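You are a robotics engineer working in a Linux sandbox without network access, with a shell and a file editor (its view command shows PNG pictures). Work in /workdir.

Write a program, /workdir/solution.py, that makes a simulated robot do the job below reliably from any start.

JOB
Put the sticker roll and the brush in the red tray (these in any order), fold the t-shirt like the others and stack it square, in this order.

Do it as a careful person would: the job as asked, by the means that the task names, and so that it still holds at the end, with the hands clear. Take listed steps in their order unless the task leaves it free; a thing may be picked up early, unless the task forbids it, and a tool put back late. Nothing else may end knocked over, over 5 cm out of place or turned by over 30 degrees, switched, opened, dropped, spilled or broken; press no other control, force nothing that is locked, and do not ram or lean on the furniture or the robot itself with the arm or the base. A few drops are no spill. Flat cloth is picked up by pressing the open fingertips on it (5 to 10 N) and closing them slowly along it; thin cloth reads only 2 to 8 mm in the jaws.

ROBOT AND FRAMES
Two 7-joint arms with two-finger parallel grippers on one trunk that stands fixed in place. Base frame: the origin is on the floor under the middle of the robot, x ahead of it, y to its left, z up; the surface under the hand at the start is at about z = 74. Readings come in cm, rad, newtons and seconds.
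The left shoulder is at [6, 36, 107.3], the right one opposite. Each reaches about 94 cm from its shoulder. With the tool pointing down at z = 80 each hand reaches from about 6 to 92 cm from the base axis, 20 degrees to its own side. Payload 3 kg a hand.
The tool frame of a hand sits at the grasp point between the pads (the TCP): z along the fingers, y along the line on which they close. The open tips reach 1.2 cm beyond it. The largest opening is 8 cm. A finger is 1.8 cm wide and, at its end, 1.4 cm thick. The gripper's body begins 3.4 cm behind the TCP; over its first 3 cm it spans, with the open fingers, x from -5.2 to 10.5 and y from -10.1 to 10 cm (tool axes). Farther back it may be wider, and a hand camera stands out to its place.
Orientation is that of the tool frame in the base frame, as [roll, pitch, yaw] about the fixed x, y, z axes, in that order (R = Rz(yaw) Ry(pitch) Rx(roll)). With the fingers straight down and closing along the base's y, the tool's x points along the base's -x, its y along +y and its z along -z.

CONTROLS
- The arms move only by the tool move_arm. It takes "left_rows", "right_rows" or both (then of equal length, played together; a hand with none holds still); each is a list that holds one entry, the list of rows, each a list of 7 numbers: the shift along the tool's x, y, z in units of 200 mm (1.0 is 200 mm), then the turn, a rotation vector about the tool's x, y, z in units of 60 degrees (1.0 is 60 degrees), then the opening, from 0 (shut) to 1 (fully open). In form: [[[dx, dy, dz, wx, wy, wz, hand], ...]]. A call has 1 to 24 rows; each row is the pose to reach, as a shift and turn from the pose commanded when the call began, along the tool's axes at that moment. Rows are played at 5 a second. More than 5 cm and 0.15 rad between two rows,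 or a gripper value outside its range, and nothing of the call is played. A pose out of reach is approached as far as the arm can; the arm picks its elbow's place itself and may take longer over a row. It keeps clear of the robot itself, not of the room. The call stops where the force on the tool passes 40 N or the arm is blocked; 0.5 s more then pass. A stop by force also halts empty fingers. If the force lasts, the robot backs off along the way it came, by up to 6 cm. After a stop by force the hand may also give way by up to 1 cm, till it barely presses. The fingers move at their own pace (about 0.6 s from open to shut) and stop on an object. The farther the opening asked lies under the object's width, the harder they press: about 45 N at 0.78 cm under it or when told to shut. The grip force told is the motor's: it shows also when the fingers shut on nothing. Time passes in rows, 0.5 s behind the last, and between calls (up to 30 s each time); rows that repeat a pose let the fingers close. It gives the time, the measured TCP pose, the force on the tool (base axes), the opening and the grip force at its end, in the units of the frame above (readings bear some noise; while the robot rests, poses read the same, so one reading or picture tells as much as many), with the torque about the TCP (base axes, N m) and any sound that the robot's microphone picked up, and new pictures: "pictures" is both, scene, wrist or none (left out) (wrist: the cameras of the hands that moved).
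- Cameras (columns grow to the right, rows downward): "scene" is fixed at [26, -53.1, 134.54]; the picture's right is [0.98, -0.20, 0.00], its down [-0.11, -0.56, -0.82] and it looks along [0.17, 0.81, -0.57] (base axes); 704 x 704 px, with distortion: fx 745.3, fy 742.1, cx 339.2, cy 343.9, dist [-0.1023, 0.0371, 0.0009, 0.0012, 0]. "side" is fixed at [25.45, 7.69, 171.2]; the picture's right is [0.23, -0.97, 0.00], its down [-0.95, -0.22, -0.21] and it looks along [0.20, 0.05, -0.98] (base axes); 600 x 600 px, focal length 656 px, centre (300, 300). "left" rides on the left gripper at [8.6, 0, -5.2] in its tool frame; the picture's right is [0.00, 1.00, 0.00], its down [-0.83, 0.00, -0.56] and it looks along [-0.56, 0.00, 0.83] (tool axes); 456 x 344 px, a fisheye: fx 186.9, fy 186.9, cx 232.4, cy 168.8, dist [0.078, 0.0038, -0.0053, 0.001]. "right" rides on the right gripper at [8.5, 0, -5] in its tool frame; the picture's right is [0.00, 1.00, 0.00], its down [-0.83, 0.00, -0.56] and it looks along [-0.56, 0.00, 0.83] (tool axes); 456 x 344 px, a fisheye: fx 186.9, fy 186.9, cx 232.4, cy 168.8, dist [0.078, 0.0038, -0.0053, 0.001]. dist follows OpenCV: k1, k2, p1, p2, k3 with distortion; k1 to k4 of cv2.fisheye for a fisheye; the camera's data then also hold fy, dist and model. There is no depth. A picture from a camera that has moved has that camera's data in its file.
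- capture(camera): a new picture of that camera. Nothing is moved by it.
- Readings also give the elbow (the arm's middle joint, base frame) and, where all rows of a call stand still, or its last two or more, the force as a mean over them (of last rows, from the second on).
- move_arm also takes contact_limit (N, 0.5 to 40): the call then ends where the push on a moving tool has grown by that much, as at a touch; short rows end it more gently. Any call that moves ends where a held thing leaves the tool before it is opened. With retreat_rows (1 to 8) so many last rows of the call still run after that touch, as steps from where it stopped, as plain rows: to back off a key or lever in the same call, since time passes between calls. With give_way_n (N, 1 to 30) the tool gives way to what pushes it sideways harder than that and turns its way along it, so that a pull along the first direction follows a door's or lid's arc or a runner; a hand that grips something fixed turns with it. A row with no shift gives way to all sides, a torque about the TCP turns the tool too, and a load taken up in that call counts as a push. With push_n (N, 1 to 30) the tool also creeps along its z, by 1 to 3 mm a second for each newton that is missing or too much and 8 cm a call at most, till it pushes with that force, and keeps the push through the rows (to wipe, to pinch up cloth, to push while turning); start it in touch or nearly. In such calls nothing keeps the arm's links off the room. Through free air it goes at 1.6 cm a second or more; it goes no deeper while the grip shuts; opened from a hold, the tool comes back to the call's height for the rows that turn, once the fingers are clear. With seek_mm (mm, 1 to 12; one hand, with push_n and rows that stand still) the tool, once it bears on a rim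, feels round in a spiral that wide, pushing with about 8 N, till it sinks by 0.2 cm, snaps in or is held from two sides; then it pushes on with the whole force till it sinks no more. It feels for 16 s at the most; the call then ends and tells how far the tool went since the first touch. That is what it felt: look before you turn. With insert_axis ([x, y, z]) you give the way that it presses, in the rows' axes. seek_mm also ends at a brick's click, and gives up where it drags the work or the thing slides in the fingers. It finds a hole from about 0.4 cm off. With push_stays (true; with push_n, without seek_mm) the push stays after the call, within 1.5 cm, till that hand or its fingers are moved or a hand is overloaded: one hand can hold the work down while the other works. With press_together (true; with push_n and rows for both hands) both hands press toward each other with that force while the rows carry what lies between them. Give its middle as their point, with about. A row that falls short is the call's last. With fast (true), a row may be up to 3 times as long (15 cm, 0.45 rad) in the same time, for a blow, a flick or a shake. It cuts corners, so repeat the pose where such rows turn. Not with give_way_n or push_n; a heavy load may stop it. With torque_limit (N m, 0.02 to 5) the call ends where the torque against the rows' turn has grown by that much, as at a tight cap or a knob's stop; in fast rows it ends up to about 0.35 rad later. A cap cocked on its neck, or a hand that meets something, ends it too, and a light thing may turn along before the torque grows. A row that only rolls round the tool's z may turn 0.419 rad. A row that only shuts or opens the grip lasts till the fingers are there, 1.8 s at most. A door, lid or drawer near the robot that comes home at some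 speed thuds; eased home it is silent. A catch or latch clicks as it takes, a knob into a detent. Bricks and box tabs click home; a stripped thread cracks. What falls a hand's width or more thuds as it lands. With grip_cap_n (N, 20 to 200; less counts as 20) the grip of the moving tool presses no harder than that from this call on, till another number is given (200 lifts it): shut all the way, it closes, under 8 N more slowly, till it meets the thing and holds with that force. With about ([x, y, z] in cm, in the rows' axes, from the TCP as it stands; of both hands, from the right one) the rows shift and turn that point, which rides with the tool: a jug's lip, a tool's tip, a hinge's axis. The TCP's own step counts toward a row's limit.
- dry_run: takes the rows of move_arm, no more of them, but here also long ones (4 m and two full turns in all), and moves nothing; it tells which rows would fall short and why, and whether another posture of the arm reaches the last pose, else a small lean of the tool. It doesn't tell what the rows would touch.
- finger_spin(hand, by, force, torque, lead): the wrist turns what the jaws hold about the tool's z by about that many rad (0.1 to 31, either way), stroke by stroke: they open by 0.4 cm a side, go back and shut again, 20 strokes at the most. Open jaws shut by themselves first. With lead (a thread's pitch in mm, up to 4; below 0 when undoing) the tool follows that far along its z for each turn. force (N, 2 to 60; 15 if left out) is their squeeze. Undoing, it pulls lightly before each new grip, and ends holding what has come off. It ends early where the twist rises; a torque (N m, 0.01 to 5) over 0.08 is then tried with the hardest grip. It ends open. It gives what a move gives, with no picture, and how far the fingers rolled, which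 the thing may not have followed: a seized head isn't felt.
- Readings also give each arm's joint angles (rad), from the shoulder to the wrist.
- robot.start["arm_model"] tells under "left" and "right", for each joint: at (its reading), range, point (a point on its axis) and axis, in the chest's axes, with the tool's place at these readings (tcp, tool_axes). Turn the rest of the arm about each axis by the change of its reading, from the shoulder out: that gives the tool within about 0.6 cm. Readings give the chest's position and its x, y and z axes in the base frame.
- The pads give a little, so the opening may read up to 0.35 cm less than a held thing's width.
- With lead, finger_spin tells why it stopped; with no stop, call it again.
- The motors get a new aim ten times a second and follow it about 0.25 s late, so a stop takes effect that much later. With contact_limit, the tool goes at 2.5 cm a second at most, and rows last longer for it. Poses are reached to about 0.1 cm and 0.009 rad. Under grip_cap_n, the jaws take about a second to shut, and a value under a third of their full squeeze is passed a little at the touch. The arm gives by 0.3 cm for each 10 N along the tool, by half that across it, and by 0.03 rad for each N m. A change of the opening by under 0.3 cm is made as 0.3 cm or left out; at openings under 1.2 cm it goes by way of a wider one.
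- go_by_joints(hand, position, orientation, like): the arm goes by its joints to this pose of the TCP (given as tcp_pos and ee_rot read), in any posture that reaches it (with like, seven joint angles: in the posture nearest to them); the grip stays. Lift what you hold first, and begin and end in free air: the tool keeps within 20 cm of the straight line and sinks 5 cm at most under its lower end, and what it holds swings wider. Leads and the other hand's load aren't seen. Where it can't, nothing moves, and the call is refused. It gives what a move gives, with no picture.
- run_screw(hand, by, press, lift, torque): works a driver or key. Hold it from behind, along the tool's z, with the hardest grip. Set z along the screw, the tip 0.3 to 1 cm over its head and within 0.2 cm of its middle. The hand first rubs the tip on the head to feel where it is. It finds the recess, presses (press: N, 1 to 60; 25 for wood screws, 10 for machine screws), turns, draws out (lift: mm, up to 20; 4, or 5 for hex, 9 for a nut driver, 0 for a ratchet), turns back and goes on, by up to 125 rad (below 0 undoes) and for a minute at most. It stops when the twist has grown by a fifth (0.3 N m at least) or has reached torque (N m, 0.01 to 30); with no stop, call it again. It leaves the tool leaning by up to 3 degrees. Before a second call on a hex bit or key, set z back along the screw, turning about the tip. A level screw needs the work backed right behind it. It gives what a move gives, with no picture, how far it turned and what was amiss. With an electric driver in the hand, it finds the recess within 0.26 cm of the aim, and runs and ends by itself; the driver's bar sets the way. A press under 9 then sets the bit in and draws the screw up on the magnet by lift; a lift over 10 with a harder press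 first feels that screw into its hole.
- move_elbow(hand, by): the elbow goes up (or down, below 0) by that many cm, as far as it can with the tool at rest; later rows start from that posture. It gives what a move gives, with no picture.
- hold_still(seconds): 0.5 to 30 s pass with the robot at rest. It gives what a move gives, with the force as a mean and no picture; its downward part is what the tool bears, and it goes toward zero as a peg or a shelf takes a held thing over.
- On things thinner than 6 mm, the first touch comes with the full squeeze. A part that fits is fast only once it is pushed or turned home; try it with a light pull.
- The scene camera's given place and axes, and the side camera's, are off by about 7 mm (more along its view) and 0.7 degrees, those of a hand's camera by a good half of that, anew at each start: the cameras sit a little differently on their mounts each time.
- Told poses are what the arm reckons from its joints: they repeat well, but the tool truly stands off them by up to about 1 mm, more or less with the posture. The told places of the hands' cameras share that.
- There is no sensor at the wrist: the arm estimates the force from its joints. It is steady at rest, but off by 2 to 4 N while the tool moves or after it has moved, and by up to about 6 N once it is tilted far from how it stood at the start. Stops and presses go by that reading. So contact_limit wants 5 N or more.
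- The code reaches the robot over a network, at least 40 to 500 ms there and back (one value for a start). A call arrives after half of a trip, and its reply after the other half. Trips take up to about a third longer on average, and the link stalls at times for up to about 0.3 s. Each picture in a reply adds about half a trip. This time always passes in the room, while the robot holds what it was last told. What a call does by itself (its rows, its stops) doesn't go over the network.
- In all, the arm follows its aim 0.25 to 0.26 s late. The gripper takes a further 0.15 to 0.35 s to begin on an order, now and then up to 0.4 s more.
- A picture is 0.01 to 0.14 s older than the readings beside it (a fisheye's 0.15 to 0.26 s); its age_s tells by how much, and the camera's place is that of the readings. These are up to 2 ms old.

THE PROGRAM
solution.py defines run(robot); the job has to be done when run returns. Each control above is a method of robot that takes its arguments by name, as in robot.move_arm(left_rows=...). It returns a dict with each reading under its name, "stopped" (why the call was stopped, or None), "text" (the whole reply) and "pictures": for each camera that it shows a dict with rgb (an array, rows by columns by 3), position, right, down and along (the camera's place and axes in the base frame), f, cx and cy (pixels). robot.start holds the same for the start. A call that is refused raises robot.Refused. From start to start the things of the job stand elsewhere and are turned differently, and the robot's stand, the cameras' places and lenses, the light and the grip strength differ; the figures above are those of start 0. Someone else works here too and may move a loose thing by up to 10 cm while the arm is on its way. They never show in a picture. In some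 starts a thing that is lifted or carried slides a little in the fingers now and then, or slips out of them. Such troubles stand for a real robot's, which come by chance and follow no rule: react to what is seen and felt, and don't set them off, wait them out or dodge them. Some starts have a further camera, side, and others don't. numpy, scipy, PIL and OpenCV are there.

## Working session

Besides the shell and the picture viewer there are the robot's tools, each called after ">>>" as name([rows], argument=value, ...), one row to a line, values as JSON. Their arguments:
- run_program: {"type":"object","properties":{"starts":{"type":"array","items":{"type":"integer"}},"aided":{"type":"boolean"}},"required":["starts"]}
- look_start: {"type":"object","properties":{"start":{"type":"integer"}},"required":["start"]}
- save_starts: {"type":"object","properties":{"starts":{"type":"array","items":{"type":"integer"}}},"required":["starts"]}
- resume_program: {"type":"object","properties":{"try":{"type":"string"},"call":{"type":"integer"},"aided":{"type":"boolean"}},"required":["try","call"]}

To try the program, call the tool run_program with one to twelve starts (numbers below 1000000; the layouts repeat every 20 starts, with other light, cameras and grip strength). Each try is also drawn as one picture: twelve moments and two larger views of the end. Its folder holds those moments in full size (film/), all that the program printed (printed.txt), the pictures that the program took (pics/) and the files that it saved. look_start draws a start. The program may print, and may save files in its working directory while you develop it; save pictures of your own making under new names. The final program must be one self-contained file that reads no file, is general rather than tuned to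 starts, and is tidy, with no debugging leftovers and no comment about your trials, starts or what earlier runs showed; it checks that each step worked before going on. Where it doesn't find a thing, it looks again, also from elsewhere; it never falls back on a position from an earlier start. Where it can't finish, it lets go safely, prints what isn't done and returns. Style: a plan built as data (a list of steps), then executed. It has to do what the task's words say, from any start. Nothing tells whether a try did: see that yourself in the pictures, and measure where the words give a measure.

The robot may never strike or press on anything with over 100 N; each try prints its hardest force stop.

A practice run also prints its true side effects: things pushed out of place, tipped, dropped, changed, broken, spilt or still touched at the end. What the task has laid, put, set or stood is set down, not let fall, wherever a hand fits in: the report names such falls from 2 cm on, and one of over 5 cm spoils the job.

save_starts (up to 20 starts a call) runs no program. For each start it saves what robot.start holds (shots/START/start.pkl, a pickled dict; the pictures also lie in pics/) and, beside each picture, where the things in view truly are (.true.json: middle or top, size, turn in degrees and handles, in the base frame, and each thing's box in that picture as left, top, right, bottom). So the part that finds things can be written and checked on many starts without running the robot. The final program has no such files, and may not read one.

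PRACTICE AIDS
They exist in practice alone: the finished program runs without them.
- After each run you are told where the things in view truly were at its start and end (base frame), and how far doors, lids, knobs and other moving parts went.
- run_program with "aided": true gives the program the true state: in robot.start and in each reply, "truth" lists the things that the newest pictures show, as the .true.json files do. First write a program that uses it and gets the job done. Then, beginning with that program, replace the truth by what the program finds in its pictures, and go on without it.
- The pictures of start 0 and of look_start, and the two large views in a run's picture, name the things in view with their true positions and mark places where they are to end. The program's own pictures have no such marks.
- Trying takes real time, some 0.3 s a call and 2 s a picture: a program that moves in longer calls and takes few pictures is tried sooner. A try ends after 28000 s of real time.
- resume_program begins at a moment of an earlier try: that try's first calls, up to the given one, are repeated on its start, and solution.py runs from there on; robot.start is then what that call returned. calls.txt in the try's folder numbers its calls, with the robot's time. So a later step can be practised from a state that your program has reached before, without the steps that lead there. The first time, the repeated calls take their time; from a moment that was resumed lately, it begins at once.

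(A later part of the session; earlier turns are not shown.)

```bash
cd /workdir && wc -l solution.py && sed -n 1,420p solution.py
```

```text
1251 solution.py
"""Put the sticker roll and the brush in the red tray, then fold the t-shirt and stack it.

Lengths are in cm and angles in degrees, in the robot's base frame. Everything is
found with the hand cameras. The job is the list PLAN at the end of this file.
"""
from collections import namedtuple

import cv2
import numpy as np
from scipy.optimize import least_squares
from scipy.spatial import cKDTree
from scipy.spatial.transform import Rotation

HANDS = ("left", "right")
SHOULDER = {"left": np.array([6.0, 36.0]), "right": np.array([6.0, -36.0])}
WRIST = {"left": -60.0, "right": 60.0}     # the middle of each wrist's range of yaw
NEAR, FAR = 31.5, 75.5                     # reach from a shoulder with the fingers straight down
CAMERA = np.array([8.5, 0.0, -5.1])        # a hand camera's place in the tool frame
LEFT, RIGHT = 1, -1
UP = np.array([0.0, 0.0, 1.0])
TABLE = 74.0          # height of the table top
CLOTH = TABLE + 0.3   # height of the edge of flat cloth
PILE = TABLE + 4.0    # height of the top of the pile
CLEAR = TABLE + 16.0  # fingertips at this height clear the things on the table
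TIP = 1.2             # the fingertips reach this far beyond the TCP
OPEN = 8.0            # largest opening of a gripper
PIXELS = 6.0          # pixels per cm in a top view
TRAY, BRUSH, ROLL, TIPPED_ROLL = (17.0, 12.0), (8.5, 3.4), (5.2, 5.2), (5.2, 3.0)    # sizes, seen from above


class Failed(Exception):
    """A step could not be done."""


# ---------------------------------------------------------------- geometry

def unit(angle):
    return np.stack([np.cos(np.radians(angle)), np.sin(np.radians(angle))], -1)


def heading(way):
    return float(np.degrees(np.arctan2(way[1], way[0])))


def nearest(angle, to, period=360.0):
    """The angle that is equal to `angle` modulo `period` and lies nearest to `to`."""
    return to + (angle - to + period / 2) % period - period / 2


def distance(a, b):
    return float(np.linalg.norm(np.asarray(a)[:2] - np.asarray(b)[:2]))


def level(way):
    return np.array([way[0], way[1], 0.0])


def turn(axis, angle):
    return Rotation.from_rotvec(np.radians(angle) * np.asarray(axis, float)).as_matrix()


def area(outline):
    return cv2.contourArea(outline.astype("f4"))


def middle(outline):
    m = cv2.moments(outline.astype("f4"))
    return np.array([m["m10"], m["m01"]]) / m["m00"]


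def long_axis(points):
    return heading(cv2.fitLine(points.astype("f4"), cv2.DIST_HUBER, 0, 0.01, 0.01)[:2, 0])


def grid(us, vs):
    return np.stack(np.meshgrid(us, vs), -1).reshape(-1, 2)


class Frame:
    """Level axes: u runs along `angle`, v to the left of it. `size` is that of the thing it sits in."""

    def __init__(self, origin, angle, size=(0.0, 0.0)):
        self.origin, self.angle, self.size = np.array(origin, float), float(angle), np.array(size, float)
        self.axes = np.array([unit(angle), unit(angle + 90)])

    def local(self, points):
        return (np.asarray(points, float)[..., :2] - self.origin) @ self.axes.T

    def world(self, points):
        return self.origin + np.asarray(points, float) @ self.axes

    def outside(self, points):
        """How far points lie outside the thing's rectangle; below zero inside it."""
        over = abs(self.local(points)) - self.size / 2
        return np.linalg.norm(np.maximum(over, 0), axis=-1) + np.minimum(over.max(-1), 0)


def rectangle(points, along=None):
    """The smallest rectangle round the points, with u along its long side or nearest to `along`."""
    centre, (a, b), angle = cv2.minAreaRect(points.astype("f4"))
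    angle = nearest(angle + 90 * (b > a), 0, 180) if along is None else nearest(angle, along, 90)
    return Frame(centre, angle, np.ptp(Frame(centre, angle).local(points), axis=0))


# ---------------------------------------------------------------- seeing

def camera_axes(picture):
    return np.array([picture["right"], picture["down"], picture["along"]], float)


def remounted(picture, error):
    """The picture, its camera shifted by error[:3] and turned by error[3:] in the camera's own axes."""
    axes = camera_axes(picture)
    right, down, along = Rotation.from_rotvec(error[3:], degrees=True).as_matrix().T @ axes
    return dict(picture, position=picture["position"] + error[:3] @ axes, right=right, down=down, along=along)


def fisheye(picture, points):
    """Pixel columns and rows of points, and their angles off the optical axis in rad."""
    x, y, z = np.moveaxis((points - picture["position"]) @ camera_axes(picture).T, -1, 0)
    radius = np.hypot(x, y) + 1e-9
    off = np.arctan2(radius, z)
    gain = off * np.polyval([*picture["dist"][3::-1], 1.0], off ** 2) / radius
    return picture["cx"] + picture["f"] * x * gain, picture["cy"] + picture["fy"] * y * gain, off


def square(size):
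    return np.ones((size, size), "u1")


def opened(mask, size=3):
    return cv2.morphologyEx(mask.astype("u1"), cv2.MORPH_OPEN, square(size)) > 0


def grown(mask, size):
    return cv2.dilate(mask.astype("u1"), square(size)) > 0


class TopView:
    """A hand camera's picture, drawn to scale from above for things at height z.

    Its colours are relative to those of the table, which is (1, 1, 1).
    """

    def __init__(self, picture, z, reach=50.0):
        self.eye = np.asarray(picture["position"], float)
        self.corner = self.eye[:2] - reach
        steps = np.arange(0, 2 * reach, 1 / PIXELS)
        self.xy = self.corner + np.stack(np.meshgrid(steps, steps), -1)
        col, row, off = fisheye(picture, np.dstack([self.xy, np.full(self.xy.shape[:2], z)]))
        height, width = picture["rgb"].shape[:2]
        self.seen = (off < 1.1) & (col > 1) & (col < width - 2) & (row > 1) & (row < 0.85 * height)
        self.clear = self.seen & (row < 0.6 * height)    # the fingers never show here
        smooth = cv2.GaussianBlur(picture["rgb"].astype("f4"), (0, 0), 0.6)
        rgb = cv2.remap(smooth, col.astype("f4"), row.astype("f4"), cv2.INTER_LINEAR)
        pale = self.clear & (np.ptp(rgb, axis=2) < 0.3 * rgb.max(2)) & (off < 0.9)
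        pale &= rgb.max(2) > 0.6 * np.percentile(rgb.max(2)[pale], 80)
        self.r, self.g, self.b = np.moveaxis(rgb / np.median(rgb[pale], axis=0) + 1e-3, -1, 0).copy()

    def table(self):
        high, low = np.maximum.reduce([self.r, self.g, self.b]), np.minimum.reduce([self.r, self.g, self.b])
        return self.seen & (low > 0.3) & (high < 1.22 * low)

    def teal(self):
        cold = np.minimum(self.g, self.b)
        core = opened(self.seen & (cold - self.r > 0.14 * (cold + self.r) + 0.01))
        darker = self.r < 0.4 * cv2.erode(self.r, square(11)) + 0.6 * cv2.dilate(self.r, square(11))
        return core | (darker & grown(core, 5) & self.seen)

    def red(self):
        return opened(self.seen & (self.r > 1.7 * self.g) & (self.g < 1.3 * self.b + 0.03) & (self.r > 0.15))

    def crimson(self):
        r, g, b = (cv2.blur(colour, (5, 5)) for colour in (self.r, self.g, self.b))
        return opened(self.red() & (b > 1.14 * g) & (r < 0.8), 9)

    def brown(self):
        r, g, b = (cv2.blur(colour, (3, 3)) for colour in (self.r, self.g, self.b))
        return opened(self.seen & (r > 1.08 * g) & (g > 1.05 * b) & (r > 1.2 * b) & (r < 1.52 * g) & (r > 0.25), 5)

    def yellow(self, depth=2.0):
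        return self.seen & (self.g > depth * self.b) & (self.r > self.g) & (self.r < 1.7 * self.g) & (self.g > 0.2)

    def dark(self):
        return opened(self.seen & (np.maximum.reduce([self.r, self.g, self.b]) < 0.35) & ~self.teal())

    def sample(self, image, points):
        col, row = np.moveaxis(np.round((points - self.corner) * PIXELS).astype(int), -1, 0)
        return image[np.clip(row, 0, len(image) - 1), np.clip(col, 0, len(image) - 1)]

    def outlines(self, mask, least):
        """Outlines of the patches in the mask that cover at least so many square cm, largest first."""
        found = cv2.findContours(opened(mask).astype("u1"), cv2.RETR_EXTERNAL, cv2.CHAIN_APPROX_NONE)[0]
        found = [self.corner + contour[:, 0] / PIXELS for contour in found]
        return sorted((outline for outline in found if area(outline) > least), key=area, reverse=True)

    def inside(self, outline, margin=0.0):
        mask = np.zeros(self.seen.shape, "u1")
        cv2.fillPoly(mask, [np.round((outline - self.corner) * PIXELS).astype("i4")], 1)
        return cv2.erode(mask, square(1 + 2 * round(margin * PIXELS))) > 0


def mount_error(pictures):
    """How a camera sits off its told place: what makes its pictures of the flat shirt agree."""
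    edges = []
    for picture in pictures:
        view = TopView(picture, CLOTH)
        for outline in view.outlines(view.teal(), 650)[:1]:
            along = np.roll(outline, -5, 0) - np.roll(outline, 5, 0)
            normal = along[:, ::-1] * [-1, 1] / (np.linalg.norm(along, axis=1, keepdims=True) + 1e-9)
            smooth = np.mean([np.roll(outline, k, 0) for k in range(-2, 3)], axis=0)
            keep = view.sample(view.table() & view.clear, outline + 0.9 * normal)
            rays = (np.c_[smooth, np.full(len(smooth), CLOTH)] - view.eye) @ camera_axes(picture).T
            edges.append((picture, rays[keep][::2], normal[keep][::2]))

    def on_table(error):
        places = []
        for picture, rays, _ in edges:
            moved = remounted(picture, error)
            ways = rays @ camera_axes(moved)
            places.append((moved["position"] + ways * (CLOTH - moved["position"][2]) / ways[:, 2:])[:, :2])
        return places

    error = np.zeros(6)
    for within in (2.5, 1.2, 0.6):
        places, pairs = on_table(error), []
        for i in range(len(edges)):
            for j in range(i):
                gap, match = cKDTree(places[j]).query(places[i])
                good = (gap < within) & (np.sum(edges[i][2] * edges[j][2][match], axis=1) > 0.9)
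                pairs.append((i, np.flatnonzero(good), j, match[good]))

        def misfit(guess):
            at = on_table(guess)
            gaps = [np.sum((at[i][a] - at[j][b]) * edges[j][2][b], axis=1) for i, a, j, b in pairs]
            return np.concatenate([*gaps, 0.8 * guess])

        error = least_squares(misfit, error, loss="soft_l1", f_scale=0.25).x
    return error


def find_tray(picture):
    view = TopView(picture, TABLE + 3.0)
    for outline in view.outlines(view.red(), 120):
        tray = rectangle(outline)
        whole = view.sample(view.seen, tray.world(tray.local(outline) * 1.1)).all()
        if whole and 15 < tray.size[0] < 22 and 10 < tray.size[1] < 16 and area(outline) > 0.8 * tray.size.prod():
            yield Frame(tray.origin, tray.angle, TRAY)


def find_brush(picture):
    """The brush is a brown block with table, tray or cloth all round it. Tipped over, it shows crimson bristles."""
    view = TopView(picture, TABLE + 1.6)
    wood, red = view.brown() & ~grown(opened(view.yellow()), 3), view.red()
    ground = view.table() | grown(red, 5) | view.teal()
    tipped = [outline for outline in view.outlines(grown(wood | red, 3), 12) if wood[view.inside(outline)].any()]
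    upturned = view.outlines(grown(view.crimson(), 3), 15)
    for outline in view.outlines(wood, 14) + tipped + upturned + view.outlines(wood & grown(red, 19), 6):
        brush = rectangle(outline)
        length, width = brush.size
        around = brush.world(unit(np.arange(0, 360, 10)) * (brush.size * 0.6 + 1.0))
        if 6.5 < length < 11.5 and 1.0 < width < 5.5 and view.sample(ground, around).mean() > 0.65:
            yield Frame(brush.origin, brush.angle, BRUSH)


def find_roll(picture):
    """The roll is a white ring round a dark hole. Tipped over, it shows a row of yellow stickers."""
    view = TopView(picture, TABLE + 3.0)
    pale = cv2.GaussianBlur(np.minimum.reduce([view.r, view.g, view.b]) * view.seen, (0, 0), 1.0)
    shifts = np.round(1.9 * PIXELS * unit(np.arange(0, 360, 30))).astype(int)
    ring = np.min([np.roll(pale, shift, (0, 1)) for shift in shifts], axis=0)
    hole = cv2.dilate(pale, cv2.getStructuringElement(cv2.MORPH_ELLIPSE, (7, 7)))
    score = np.where(ring > 0.6, (ring - hole) / (ring + 1e-3), 0)
    stickers = opened(view.yellow(1.6), 2)
    score[grown(opened(stickers, 5), 7)] = 0
    if score.max() > 0.3:
        near = np.linalg.norm(view.xy - view.xy.reshape(-1, 2)[score.argmax()], axis=2) < 1.9
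        darkness = np.maximum(0.8 * np.percentile(pale[near], 80) - pale[near], 0).clip(0, 0.25)
        yield Frame(np.average(view.xy[near], axis=0, weights=darkness), 0, ROLL)
    for outline in view.outlines(grown(stickers & view.clear, 9), 12):
        inside = view.inside(outline)
        row = Frame(middle(outline), long_axis(view.xy[inside & stickers]), TIPPED_ROLL)
        length, width = np.ptp(row.local(view.xy[inside & stickers]), axis=0)
        on_white = np.mean(pale[inside & ~stickers] > 0.5) > 0.4
        from_above = distance(row.origin, view.eye) < 0.7 * (view.eye[2] - TABLE)
        if 3.3 < length < 8 and 1.7 < width < 3.3 and on_white and from_above:
            yield row


def find_obstacles(pictures):
    """Points at the feet of tall dark things: large dark patches that no picture shows as table."""
    views = [TopView(picture, TABLE) for picture in pictures]
    points = [np.zeros((0, 2))]
    for view in views:
        points += [outline[::3] for outline in view.outlines(view.dark() & view.clear, 60)]
    points = np.vstack(points)
    for view in views:
        points = points[~view.sample(~grown(~view.table(), 9), points)]
    return points


def find_cloth(picture, near, z=CLOTH, pile=None):
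    """The outline of the piece of cloth that lies at this place. If the pile is given, that is left out of it."""
    view = TopView(picture, z)
    cloth = view.teal()
    if pile:
        gap = pile.outside(view.xy)
        cloth &= (gap > 3.5) | opened(cloth & (gap > 1.2), 15)
    outlines = [outline for outline in view.outlines(cloth, 250) if distance(middle(outline), near) < 18]
    return min(outlines, key=lambda outline: distance(middle(outline), near), default=None)


def find_pile(picture, shirt):
    """The pile of folded shirts, with u toward their collars: the print lies at the other end."""
    view = TopView(picture, PILE - 0.5)
    for outline in view.outlines(view.teal(), 300):
        pile = rectangle(outline)
        ink = view.xy[view.inside(outline, 0.7) & ~view.teal()]
        if area(outline) < 700 and pile.size[0] < 30 and len(ink) > 100 and distance(pile.origin, shirt) > 15:
            return rectangle(outline, heading(pile.origin - ink.mean(0)))
    return None


def cloth_frame(outline, toward):
    """A frame with its origin in the middle of the straight end (hem or fold) and u toward the collar."""
    hull = cv2.approxPolyDP(cv2.convexHull(outline.astype("f4")), 0.5, True)[:, 0].astype(float)
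    sides = np.roll(hull, -1, 0) - hull
    centres, inward = hull + sides / 2, sides[:, ::-1] * [-1, 1]
    inward *= np.sign(np.sum(inward * (middle(outline) - centres), axis=1, keepdims=True))
    end = np.argmax(inward @ unit(toward))
    cloth = Frame(centres[end], nearest(heading(inward[end]), toward))
    for _ in range(3):
        u, v = cloth.local(outline).T
        across = (v[u < 6].max() + v[u < 6].min()) / 2
        flanks = [(u > 3) & (u < min(24, u.max() - 6)) & (side * (v - across) > 4) for side in (LEFT, RIGHT)]
        if min(flank.sum() for flank in flanks) < 30:
            raise Failed("the shirt has no straight sides")
        left, right = (np.polyfit(u[flank], v[flank], 1) for flank in flanks)
        slope, width = (left[0] + right[0]) / 2, np.polyval(left - right, 8)
        if abs(left[0] - right[0]) > 0.14:    # one side is askew: go by the one that is square to the end
            slope = min(left[0], right[0], key=abs)
        offset = np.polyval(left + right, 8) / 2 - 8 * slope
        start = np.median(u[(u < 4) & (abs(v - offset) < width / 2 - 1.5)])
        angle = cloth.angle + np.degrees(np.arctan(slope))
        cloth = Frame(cloth.world([start, offset]), angle, (u.max() - start, width))
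    return cloth


def find_cuff(points, beyond):
    """The two corners of the opening of a sleeve that lies beyond this v; None if there is none."""
    points = points[(points[:, 0] > 20) & (points[:, 1] > beyond)]
    if len(points) < 40:
        return None
    return points[np.argmax(points @ unit(160))], points[np.argmax(points @ unit(80))]


def find_print(picture, outline, z):
    """The orange line on a folded shirt's chest, with u toward the collar: the line lies nearer to the fold."""
    view = TopView(picture, z)
    inside = view.inside(outline, 0.7)
    line = view.xy[inside & (view.r > 1.3 * view.b) & (view.r > view.g)]
    letters = view.xy[inside & (view.r > 0.5) & (view.r < 1.15 * view.b)]
    if len(line) < 40 or len(letters) < 40:
        return None
    return Frame(line.mean(0), nearest(long_axis(line) + 90, heading(middle(outline) - line.mean(0)), 180))


def creased_area(picture, outline, z):
    """How many square cm of the plain cloth inside the outline are sharply shaded."""
    view = TopView(picture, z)
    shade = np.log(view.g + view.b)
    ink = grown(view.r > 1.6 * np.median(view.r[view.inside(outline)]), 7)
    plain = (view.inside(outline, 1.2) & ~ink).astype("f4")
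    fine, coarse = (cv2.GaussianBlur(shade * plain, (0, 0), blur) / (cv2.GaussianBlur(plain, (0, 0), blur) + 1e-6)
                    for blur in (1.5, 9.0))
    return np.sum(plain * (abs(fine - coarse) > 0.07)) / PIXELS ** 2


# ---------------------------------------------------------------- moving

Pose = namedtuple("Pose", "position rotation opening", defaults=(None, None, None))   # None: as before


def tool(yaw, pitch=0.0):
    """Fingers down, closing across the direction `yaw`; the camera stands out against that direction."""
    return turn(UP, yaw) @ turn([0, 1, 0], pitch) @ np.diag([-1.0, 1.0, -1.0])


def yaw_of(hand, rotation):
    return nearest(heading(rotation[:, 1]) - 90, WRIST[hand])


def tips_at(hand, xy, z, rotation, opening=None):
    """The pose that puts the fingertips there, leaning where the place is very far or very near."""
    way = np.asarray(xy) - SHOULDER[hand]
    reach = np.linalg.norm(way)
    lean = np.clip(3.0 * (reach - FAR), 0, 25) - np.clip(2.4 * (NEAR - reach), 0, 20)
    axis = np.cross(level(way / reach), UP)
    share = axis @ rotation[:, 1]
    if abs(share) > 0.5:    # leaning about the closing line keeps both fingertips level
        axis, lean = rotation[:, 1], np.clip(lean / share, -30, 30)
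    rotation = turn(axis, lean) @ rotation
    return Pose(np.array([*xy, z]) - TIP * rotation[:, 2], rotation, opening)


def eye_at(hand, xy, z, yaw=0.0):
    """The pose in which the hand's camera looks down on that place, from as nearly above it as the arm allows."""
    way = np.asarray(xy, float) - SHOULDER[hand]
    place = SHOULDER[hand] + unit(heading(way)) * np.clip(np.linalg.norm(way), 35, 64)
    beyond = max(0, (xy - place) @ unit(yaw))
    rotation = tool(yaw, 28 - heading([z - TABLE, beyond]))
    return Pose(np.array([*place, z]) - rotation @ CAMERA, rotation, OPEN)


def split(hand, pose):
    """A pose as seven numbers that can be blended without taking the wrist past its stop."""
    yaw = yaw_of(hand, pose.rotation)
    lean = Rotation.from_matrix(tool(yaw).T @ pose.rotation).as_rotvec()
    return np.array([*pose.position, np.radians(yaw), *lean, pose.opening])
```

```bash
cd /workdir && sed -n 420,860p solution.py
```

```text
def joined(numbers):
    rotation = tool(np.degrees(numbers[3])) @ Rotation.from_rotvec(numbers[4:7]).as_matrix()
    return Pose(numbers[:3], rotation, numbers[7])


class Arms:
    """The robot's controls, in terms of poses in the base frame."""

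    def __init__(self, robot):
        self.robot, self.reading = robot, dict(robot.start)
        self.opening = {hand: OPEN for hand in HANDS}
        self.mount = {hand: np.zeros(6) for hand in HANDS}

    def pose(self, hand):
        rotation = Rotation.from_euler("xyz", self.reading[hand + "_ee_rot"]).as_matrix()
        return Pose(np.array(self.reading[hand + "_tcp_pos"], float), rotation, self.opening[hand])

    def tips(self, hand):
        pose = self.pose(hand)
        return pose.position + TIP * pose.rotation[:, 2]

    def width(self, hand):
        return self.reading[hand + "_gripper_width"]

    def shifted(self, hand, by, opening=None):
        return Pose(self.pose(hand).position + by, None, opening)

    def picture(self, hand):
        return remounted(self.robot.capture(camera=hand)["pictures"][hand], self.mount[hand])

    def play(self, poses, **options):
        """One call of move_arm, with a row for each pose. Returns why it was stopped, if it was."""
        for hand, way in poses.items():
            here, axes, _ = self.pose(hand)
            options[hand + "_rows"] = [[np.r_[axes.T @ (pose.position - here) / 20,
                                              Rotation.from_matrix(axes.T @ pose.rotation).as_rotvec() * 3 / np.pi,
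                                              np.clip(pose.opening / OPEN, 0, 1)].tolist() for pose in way]]
        self.reading.update(self.robot.move_arm(**options))
        self.opening.update({hand: way[-1].opening for hand, way in poses.items()})
        return self.reading["stopped"]

    def rows(self, ways, step):
        """The ways of the hands, played together, in steps short enough for a row."""
        last = {hand: self.pose(hand) for hand in ways}
        rows = {hand: [] for hand in ways}
        for k in range(max(map(len, ways.values()))):
            legs = {}
            for hand, way in ways.items():
                goal = Pose(*(old if new is None else new for old, new in zip(last[hand], way[min(k, len(way) - 1)])))
                legs[hand] = split(hand, last[hand]), split(hand, goal) - split(hand, last[hand])
                last[hand] = goal
            count = max(max(np.linalg.norm(change[:3]) / step, (abs(change[3]) + np.linalg.norm(change[4:7])) / 0.145)
                        for _, change in legs.values())
            count = max(1, int(np.ceil(count - 0.02)))
            for hand, (start, change) in legs.items():
                rows[hand] += [joined(start + change * (n + 1) / count) for n in range(count)]
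        return rows

    def move(self, ways, step=4.5, **options):
        """Take each hand through its poses. With a contact limit, tell whether there was a contact."""
        ways = {hand: way if isinstance(way, list) else [way] for hand, way in ways.items()}
        for _ in range(12):
            rows = self.rows(ways, step)
            turned = np.max([[abs(yaw_of(hand, pose.rotation) - yaw_of(hand, way[0].rotation)) for pose in way]
                             for hand, way in rows.items()], axis=0)
            count = min(24, int(np.sum(np.maximum.accumulate(turned) < 150)))
            stopped = self.play({hand: way[:count] for hand, way in rows.items()}, **options)
            if stopped and "contact_limit" in options:
                return True
            if stopped:
                raise Failed(f"the arm was stopped ({stopped})")
            ways = {hand: way[count:] for hand, way in rows.items()}
            if not any(ways.values()):
                return False
        raise Failed("the arm does not get there")

    def reach(self, ways, step=4.5):
        """Move, and make sure that the hands have arrived."""
        goals = {hand: way[-1] if isinstance(way, list) else way for hand, way in ways.items()}
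        for attempt in (ways, goals):
            self.move(attempt, step)
            if all(np.linalg.norm(self.pose(hand).position - goal.position) < 1.0 for hand, goal in goals.items()):
                return
        raise Failed("a hand does not reach its place")

    def part(self):
        """If the hands stand close together, lift them and take each to its own side."""
        if distance(self.tips("left"), self.tips("right")) < 36:
            lifts = {hand: UP * max(0, CLEAR - self.tips(hand)[2]) for hand in HANDS}
            self.move({hand: [self.shifted(hand, lifts[hand]), self.shifted(hand, lifts[hand] + [0, 11 * side, 0])]
                       for hand, side in zip(HANDS, (LEFT, RIGHT))})

    def travel(self, goals):
        """Go to poses by way of a height at which the hands clear everything low."""
        ways = {}
        for hand, goal in goals.items():
            tips = self.tips(hand)
            upright = tool(yaw_of(hand, self.pose(hand).rotation))
            rise = tips_at(hand, tips[:2], CLEAR, upright) if tips[2] < CLEAR - 1 else Pose()
            above = goal._replace(position=goal.position + UP * max(0, CLEAR + TIP - goal.position[2]))
            ways[hand] = [rise, above, goal]
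        self.move(ways)
        for hand in goals:
            self.raise_elbow(hand)

    def raise_elbow(self, hand):
        """Keep the elbow over the line from shoulder to wrist, clear of the walls and the other arm."""
        position, rotation, _ = self.pose(hand)
        arm = Frame(SHOULDER[hand], heading((position - 21 * rotation[:, 2])[:2] - SHOULDER[hand]))
        if abs(arm.local(self.reading[hand + "_elbow"])[1]) > 6:
            self.reading.update(self.robot.move_elbow(hand=hand, by=10))

    def look(self, hand, xy, z, yaw=0.0, **others):
        self.travel({hand: eye_at(hand, xy, z, yaw), **others})
        return self.picture(hand)


# ---------------------------------------------------------------- the survey

class Job:
    """What has been found out so far."""

    def __init__(self, robot):
        self.arms = Arms(robot)
        self.places = {}          # where the tray and the small things were last seen
        self.obstacles = None
        self.front = None         # what shows nearer to the robot than this is the floor
        self.shirt = None         # the frame of the shirt as it lies now
        self.outline = None       # its outline
        self.flat = None          # the length and width of its body before folding
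        self.pile = None
        self.collar = None        # how far left of the pile's middle the collar lies, and ought to lie


def survey(job):
    """Look over the table with both hands, which also tells how their cameras are mounted."""
    arms, pictures = job.arms, {hand: [] for hand in HANDS}
    arms.mount = {hand: np.zeros(6) for hand in HANDS}
    for lookouts in SURVEY:
        arms.travel({hand: eye_at(hand, *lookouts[hand]) for hand in HANDS})
        for hand in HANDS:
            pictures[hand].append(arms.picture(hand))
    for hand in HANDS:
        arms.mount[hand] = mount_error(pictures[hand])
        pictures[hand] = [remounted(picture, arms.mount[hand]) for picture in pictures[hand]]
    view = TopView(pictures["right"][-1], CLOTH)
    outlines = view.outlines(view.teal(), 1000)
    if not outlines:
        raise Failed("no shirt lies spread on the table")
    job.shirt = cloth_frame(outlines[0], 0)
    job.flat = job.shirt.size
    job.front = job.shirt.origin[0] - 3
    for picture in reversed(pictures["left"]):
        note_things(job, picture)
    obstacles = find_obstacles(pictures["left"])
    job.obstacles = obstacles[obstacles[:, 0] > job.front + 6]
    job.pile = next(filter(None, (find_pile(picture, middle(outlines[0])) for picture in pictures["right"])), None)
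    arms.travel({"right": PARK["right"]})


# ---------------------------------------------------------------- the tray

FINDERS = {"tray": find_tray, "brush": find_brush, "roll": find_roll}
GRASP = TABLE + 0.8       # height of the fingertips on a thing that stands on the table
FLOOR = 0.4               # the tray's floor lies this far over the table
CARRY = 6.0               # a thing carried this high clears the tray's rim even if it sags in the fingers
HAND_SHAPE = np.vstack([grid(np.linspace(-3.3, 3.3, 3), np.linspace(-10.1, 10.1, 11)),
                        grid(np.linspace(-12.0, 5.2, 9), np.linspace(-3.5, 3.5, 3))])


def see_thing(job, name, picture):
    return next((place for place in FINDERS[name](picture) if place.origin[0] > job.front), None)


def note_things(job, picture):
    """Return the names of the things in view. Keep the places of those seen from above, new or moved."""
    found = {name: place for name in FINDERS for place in [see_thing(job, name, picture)] if place}
    for name, place in found.items():
        moved = name not in job.places or distance(place.origin, job.places[name].origin) > 1.8
        if moved or distance(place.origin, picture["position"]) < 10:
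            job.places[name] = place
    return set(found)


def locate(job, name):
    """Find a thing and measure it from straight above."""
    arms, lookouts = job.arms, [(job.shirt.world(beside), z, yaw) for beside, z, yaw in SEARCH]
    known = name in job.places
    for _ in range(len(lookouts) + 4):
        if known:
            expected = job.places[name].origin
            known = name in note_things(job, arms.look("left", expected, 102))
            if known and distance(job.places[name].origin, expected) < 3.0:
                return job.places[name]
        elif lookouts:
            known = name in note_things(job, arms.look("left", *lookouts.pop(0)))
    raise Failed(f"the {name} is not to be seen")


def is_round(place):
    return place.size[0] == place.size[1]


def gap_to(place, points):
    """How far the points keep from a thing."""
    if is_round(place):
        return np.linalg.norm(points - place.origin, axis=1).min() - place.size[0] / 2
    return place.outside(points).min()


def contour(place):
    if is_round(place):
        return place.origin + unit(np.arange(0, 360, 20)) * place.size[0] / 2
    return place.world(grid(np.linspace(-0.5, 0.5, 7), (-0.5, 0.5)) * place.size)


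def fingers(jaws, opening):
    """The corners of both fingers, up to the height of the things on the table."""
    inner, outer = opening / 2, opening / 2 + 2.1
    return jaws.world(grid((-0.9, 0.9), (-outer, -inner, inner, outer)))


def in_tray(job, name):
    return job.places["tray"].outside(contour(job.places[name])).max() < -0.2


def room_for(job, jaws):
    """How far the hand keeps from tall things."""
    return cKDTree(job.obstacles).query(jaws.world(HAND_SHAPE))[0].min() if len(job.obstacles) else np.inf


def plan_grasp(job, name, opening):
    """Where the jaws go: across the thing and near its middle, with room for the fingers and the hand."""
    place = job.places[name]
    if is_round(place):
        options = [(place.origin, yaw, 0.0) for yaw in range(-130, 51, 10)]
    else:
        shifts = place.size[0] * np.array([0, -0.14, 0.14, -0.28, 0.28])
        options = [(place.world([shift, 0]), nearest(place.angle + way, WRIST["left"]) + twist,
                    0.3 * abs(shift) + 0.05 * abs(twist))
                   for way in (0, 180) for shift in shifts for twist in (0, -7, 7, -14, 14)]

    def cost(option):
        jaws = Frame(*option[:2])
        tips = fingers(jaws, opening)
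        gaps = [gap_to(job.places[other], tips) for other in job.places if other not in (name, "tray")]
        gaps.append(abs(job.places["tray"].outside(tips)).min())
        room, wrist = room_for(job, jaws), abs(jaws.angle + 40)
        return option[2] + 2 * max(0, 1.2 - min(gaps)) + 2 * max(0, 2.5 - room) + 0.002 * wrist + max(0, wrist - 125)

    return Frame(*min(options, key=cost)[:2])


def plan_slot(job, name, jaws):
    """Where the jaws set the thing down: at one end of the tray, leaving the other end to the other thing."""
    tray, held = job.places["tray"], job.places[name]
    others = [job.places[other] for other in job.places if other not in (name, "tray") and in_tray(job, other)]
    offset = [jaws.local(held.origin)[0], 0]
    turns = range(0, 360, 15) if is_round(held) else (90, 270)
    shifts = np.linspace(-4, 4, 17) if others else (-3.1, 3.1)
    options = [Frame(tray.world([u, 0]), nearest(tray.angle + angle, WRIST["left"]), held.size)
               for u in shifts for angle in turns]

    def grip(slot):
        return Frame(slot.world(np.negative(offset)), slot.angle)

    def cost(slot):
        points = np.vstack([contour(slot), fingers(grip(slot), held.size[1] + 1.0)])
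        gap = min([-0.6 - tray.outside(points).max()] + [gap_to(other, points) for other in others])
        near = max(0, NEAR - distance(slot.origin, SHOULDER["left"]))
        return -min(gap, 1.2) + 0.02 * near + 0.001 * abs(slot.angle - jaws.angle) + max(0, abs(slot.angle + 40) - 110)

    return grip(min(options, key=cost))


def jaws_at(jaws, z, opening=None):
    return tips_at("left", jaws.origin, z, tool(jaws.angle), opening)


def holds(job):
    return job.arms.width("left") > 1.5


def draw_clear(job, name):
    """Press the shut fingers on a thing that lies too near to a tall one, and draw it away from there."""
    arms, place = job.arms, job.places[name]
    gaps = np.linalg.norm(job.obstacles - place.origin, axis=1)
    toward = heading(job.obstacles[gaps < gaps.min() + 1].mean(0) - place.origin)

    def pose(back, z):    # the hand turns its narrow side to the tall thing and leans away from it
        return tips_at("left", place.origin - back * unit(toward), z, tool(min(toward, 80), -12), 0.0)

    arms.travel({"left": pose(0, TABLE + 9)})
    if arms.move({"left": pose(0, TABLE + 1.5)}, step=0.4, contact_limit=5) and arms.tips("left")[2] < TABLE + 4:
        arms.move({"left": pose(5, arms.tips("left")[2])}, step=0.5, push_n=5)
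    arms.move({"left": arms.shifted("left", 6 * UP)})
    locate(job, name)


def pick_up(job, name):
    """Grasp the thing, following it if it is moved meanwhile. Returns the frame of the jaws."""
    arms = job.arms
    for attempt in range(5):
        place = job.places[name]
        opening = min(OPEN, place.size[1] + 3.0)
        jaws = plan_grasp(job, name, opening)
        if room_for(job, jaws) < 1.5:
            draw_clear(job, name)
            continue
        (arms.travel if attempt == 0 else arms.reach)({"left": jaws_at(jaws, TABLE + 9, opening)})
        seen = see_thing(job, name, arms.picture("left"))
        if seen is None:
            raise Failed(f"the {name} is no longer under the hand")
        if distance(seen.origin, place.origin) < 0.9 and abs(nearest(seen.angle - place.angle, 0, 180)) < 12:
            break
        job.places[name] = seen
    else:
        raise Failed(f"the {name} does not stay where the hand can take it")
    height = GRASP + FLOOR * (job.places["tray"].outside(place.origin) < 0)
    for z, limit in ((TABLE + 4.2, 10), (height, 7)):
        if arms.move({"left": jaws_at(jaws, z)}, step=0.4, contact_limit=limit):
            raise Failed("the hand meets something on its way down")
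    arms.move({"left": [Pose(opening=width) for width in np.linspace(opening, place.size[1] - 0.6, 6)]
               + [Pose(opening=0.0)] * 3})
    if not holds(job):
        raise Failed(f"the {name} is not in the fingers")
    return jaws


def lower(job, jaws, floor):
    """Lower the thing till it bears on something. Returns how much earlier than expected that was."""
    overs = (*np.arange(CARRY - 1.6, 0.9, -0.4), *np.arange(0.8, -0.5, -0.2))
    job.arms.move({"left": [jaws_at(jaws, GRASP + floor + over) for over in overs]}, contact_limit=6)
    return job.arms.tips("left")[2] - GRASP - floor


def put_in_tray(job, name):
    """Carry the thing into the tray. If something is in its way there, put it back to start afresh."""
    arms, jaws = job.arms, pick_up(job, name)
    slot = plan_slot(job, name, jaws)
    try:
        arms.reach({"left": [jaws_at(jaws, GRASP + CARRY), jaws_at(slot, GRASP + CARRY)]}, step=2.5)
        if holds(job) and lower(job, slot, FLOOR) > 1.7 and holds(job):
            arms.reach({"left": [jaws_at(slot, GRASP + CARRY), jaws_at(jaws, GRASP + CARRY)]}, step=2.5)
            lower(job, jaws, 0.0)
    finally:
        job.places[name] = Frame(arms.tips("left")[:2], 0, job.places[name].size)
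    arms.move({"left": [arms.shifted("left", 0.1 * UP)] + [Pose(opening=max(arms.width("left"), 2.4) + 1.2)] * 5})
    arms.move({"left": arms.shifted("left", 6 * UP)}, step=2.0)


def lies_in_tray(job, name):
    locate(job, "tray")
    locate(job, name)
    return in_tray(job, name)


# ---------------------------------------------------------------- handling cloth

# The inner finger lands `depth` inside the edge. With a tilt, the outer finger is the lower one and scoops.
Pinch = namedtuple("Pinch", "edge outward rotation opening depth tilt")
HELD = 0.06           # jaws that read less than this hold no cloth
TAUT = 0.5            # each hand pulls an edge taut by this much
LAYER = 0.28          # thickness of the flat shirt
STUB = 2.1            # a pinched edge falls this far beyond the fingers
STROKE = 0.45         # fingers that stroke an edge flat pass this far over the cloth
ROLL_OVER = 15.0      # the fold is lifted this high to turn the shirt over
GAP = 4.5             # between the pile and the folded shirt that is lined up behind it
DRAW = 2.8            # the fold is drawn across the pile this far over its top
ASIDE = 0.5           # it is taken this far left of its middle, for the shirt to trail straight
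PULL = 2.0            # a smoothing finger draws the cloth this far
SPREADS = [(-5.5, 4.3, 30), (6.5, 3.7, 0)]    # where it does so: u and v on the pile, and the slant toward the fold
COLLAR = 17.0         # from the print's line to the collar's edge
SLACK = 0.8           # a collar that is drawn sideways lags by this much


def pinch(arms, pinches, thickness=0.3, push=7):
    """Press the open fingers on the cloth and close them along it, the inner finger staying where it is."""
    def over(hand, height):
        edge, outward, rotation, opening, depth, tilt = pinches[hand]
        rotation = turn(np.cross(UP, level(outward)), tilt * (height < 3)) @ rotation
        return tips_at(hand, edge - outward * (depth - opening / 2), TABLE + thickness + height, rotation, opening)

    arms.travel({hand: over(hand, 5) for hand in pinches})
    for _ in range(3):
        arms.reach({hand: [over(hand, height) for height in (2.5, 1.6, 0.7, 0.3)] for hand in pinches})
        arms.play({hand: [arms.pose(hand)] * 5 for hand in pinches}, push_n=push)
        count = int(np.ceil(4 + 1.1 * max(grip.opening for grip in pinches.values())))
        closing = {}
        for hand, grip in pinches.items():
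            position, rotation, opening = arms.pose(hand)
            closing[hand] = [Pose(position - level(grip.outward) * opening / 2 * min(1, k / count), rotation,
                                  opening * max(0, 1 - (k + 1) / count)) for k in range(count + 2)]
        arms.play(closing, push_n=push)
        pinches = {hand: grip._replace(opening=grip.opening + 1, depth=grip.depth + 1)
                   for hand, grip in pinches.items() if not HELD < arms.width(hand) < 1.6}
        if not pinches:
            return
        arms.move({hand: [Pose(opening=grip.opening), arms.shifted(hand, 2.5 * UP)] for hand, grip in pinches.items()})
    raise Failed("the fingers take up no cloth")


def carry_cloth(arms, ways):
    """Carry pinched cloth, trying the grip on the first stretch, from where it can still be laid back."""
    arms.move({hand: way[:1] for hand, way in ways.items()}, step=3.0)
    if min(arms.width(hand) for hand in ways) < HELD:
        raise Failed("the cloth has slipped out of the fingers")
    arms.move({hand: way[1:] for hand, way in ways.items()}, step=3.0)


def let_go(arms, strokes, opening):
    """Open the hands and stroke the pinched edges flat with the trailing fingers, each along its way at its height."""
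    arms.move({hand: Pose(opening=opening) for hand in strokes})
    ways = {}
    for hand, (way, z) in strokes.items():
        rotation = tool(yaw_of(hand, arms.pose(hand).rotation))
        ways[hand] = [tips_at(hand, arms.tips(hand)[:2] + way * length, z + STROKE + height, rotation)
                      for length, height in ((-0.6, 0), (-0.6, 0), (5, 0), (6, 2), (6, 8))]
    arms.move(ways, step=1.8)
    arms.part()


def slide(arms, frames, top, opening, push=8):
    """Press the right hand's open fingers on cloth and take it along through the frames."""
    twist = nearest(0, WRIST["right"] - (frames[0].angle + frames[-1].angle) / 2, 180)

    def pose(frame, z):
        return tips_at("right", frame.origin, z, tool(frame.angle + twist), opening)

    arms.travel({"right": pose(frames[0], top + 3)})
    arms.reach({"right": pose(frames[0], top + 0.3)}, step=1.0)
    arms.play({"right": [arms.pose("right")] * 8}, push_n=push)
    z = arms.tips("right")[2]
    way = [pose(Frame(a.origin + share * (b.origin - a.origin), a.angle + share * (b.angle - a.angle)), z)
           for a, b in zip(frames, frames[1:]) for share in np.linspace(0, 1, 9)[1:]]
    arms.move({"right": way + way[-1:]}, step=2.0, push_n=push)
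    arms.move({"right": arms.shifted("right", 6 * UP)})
```

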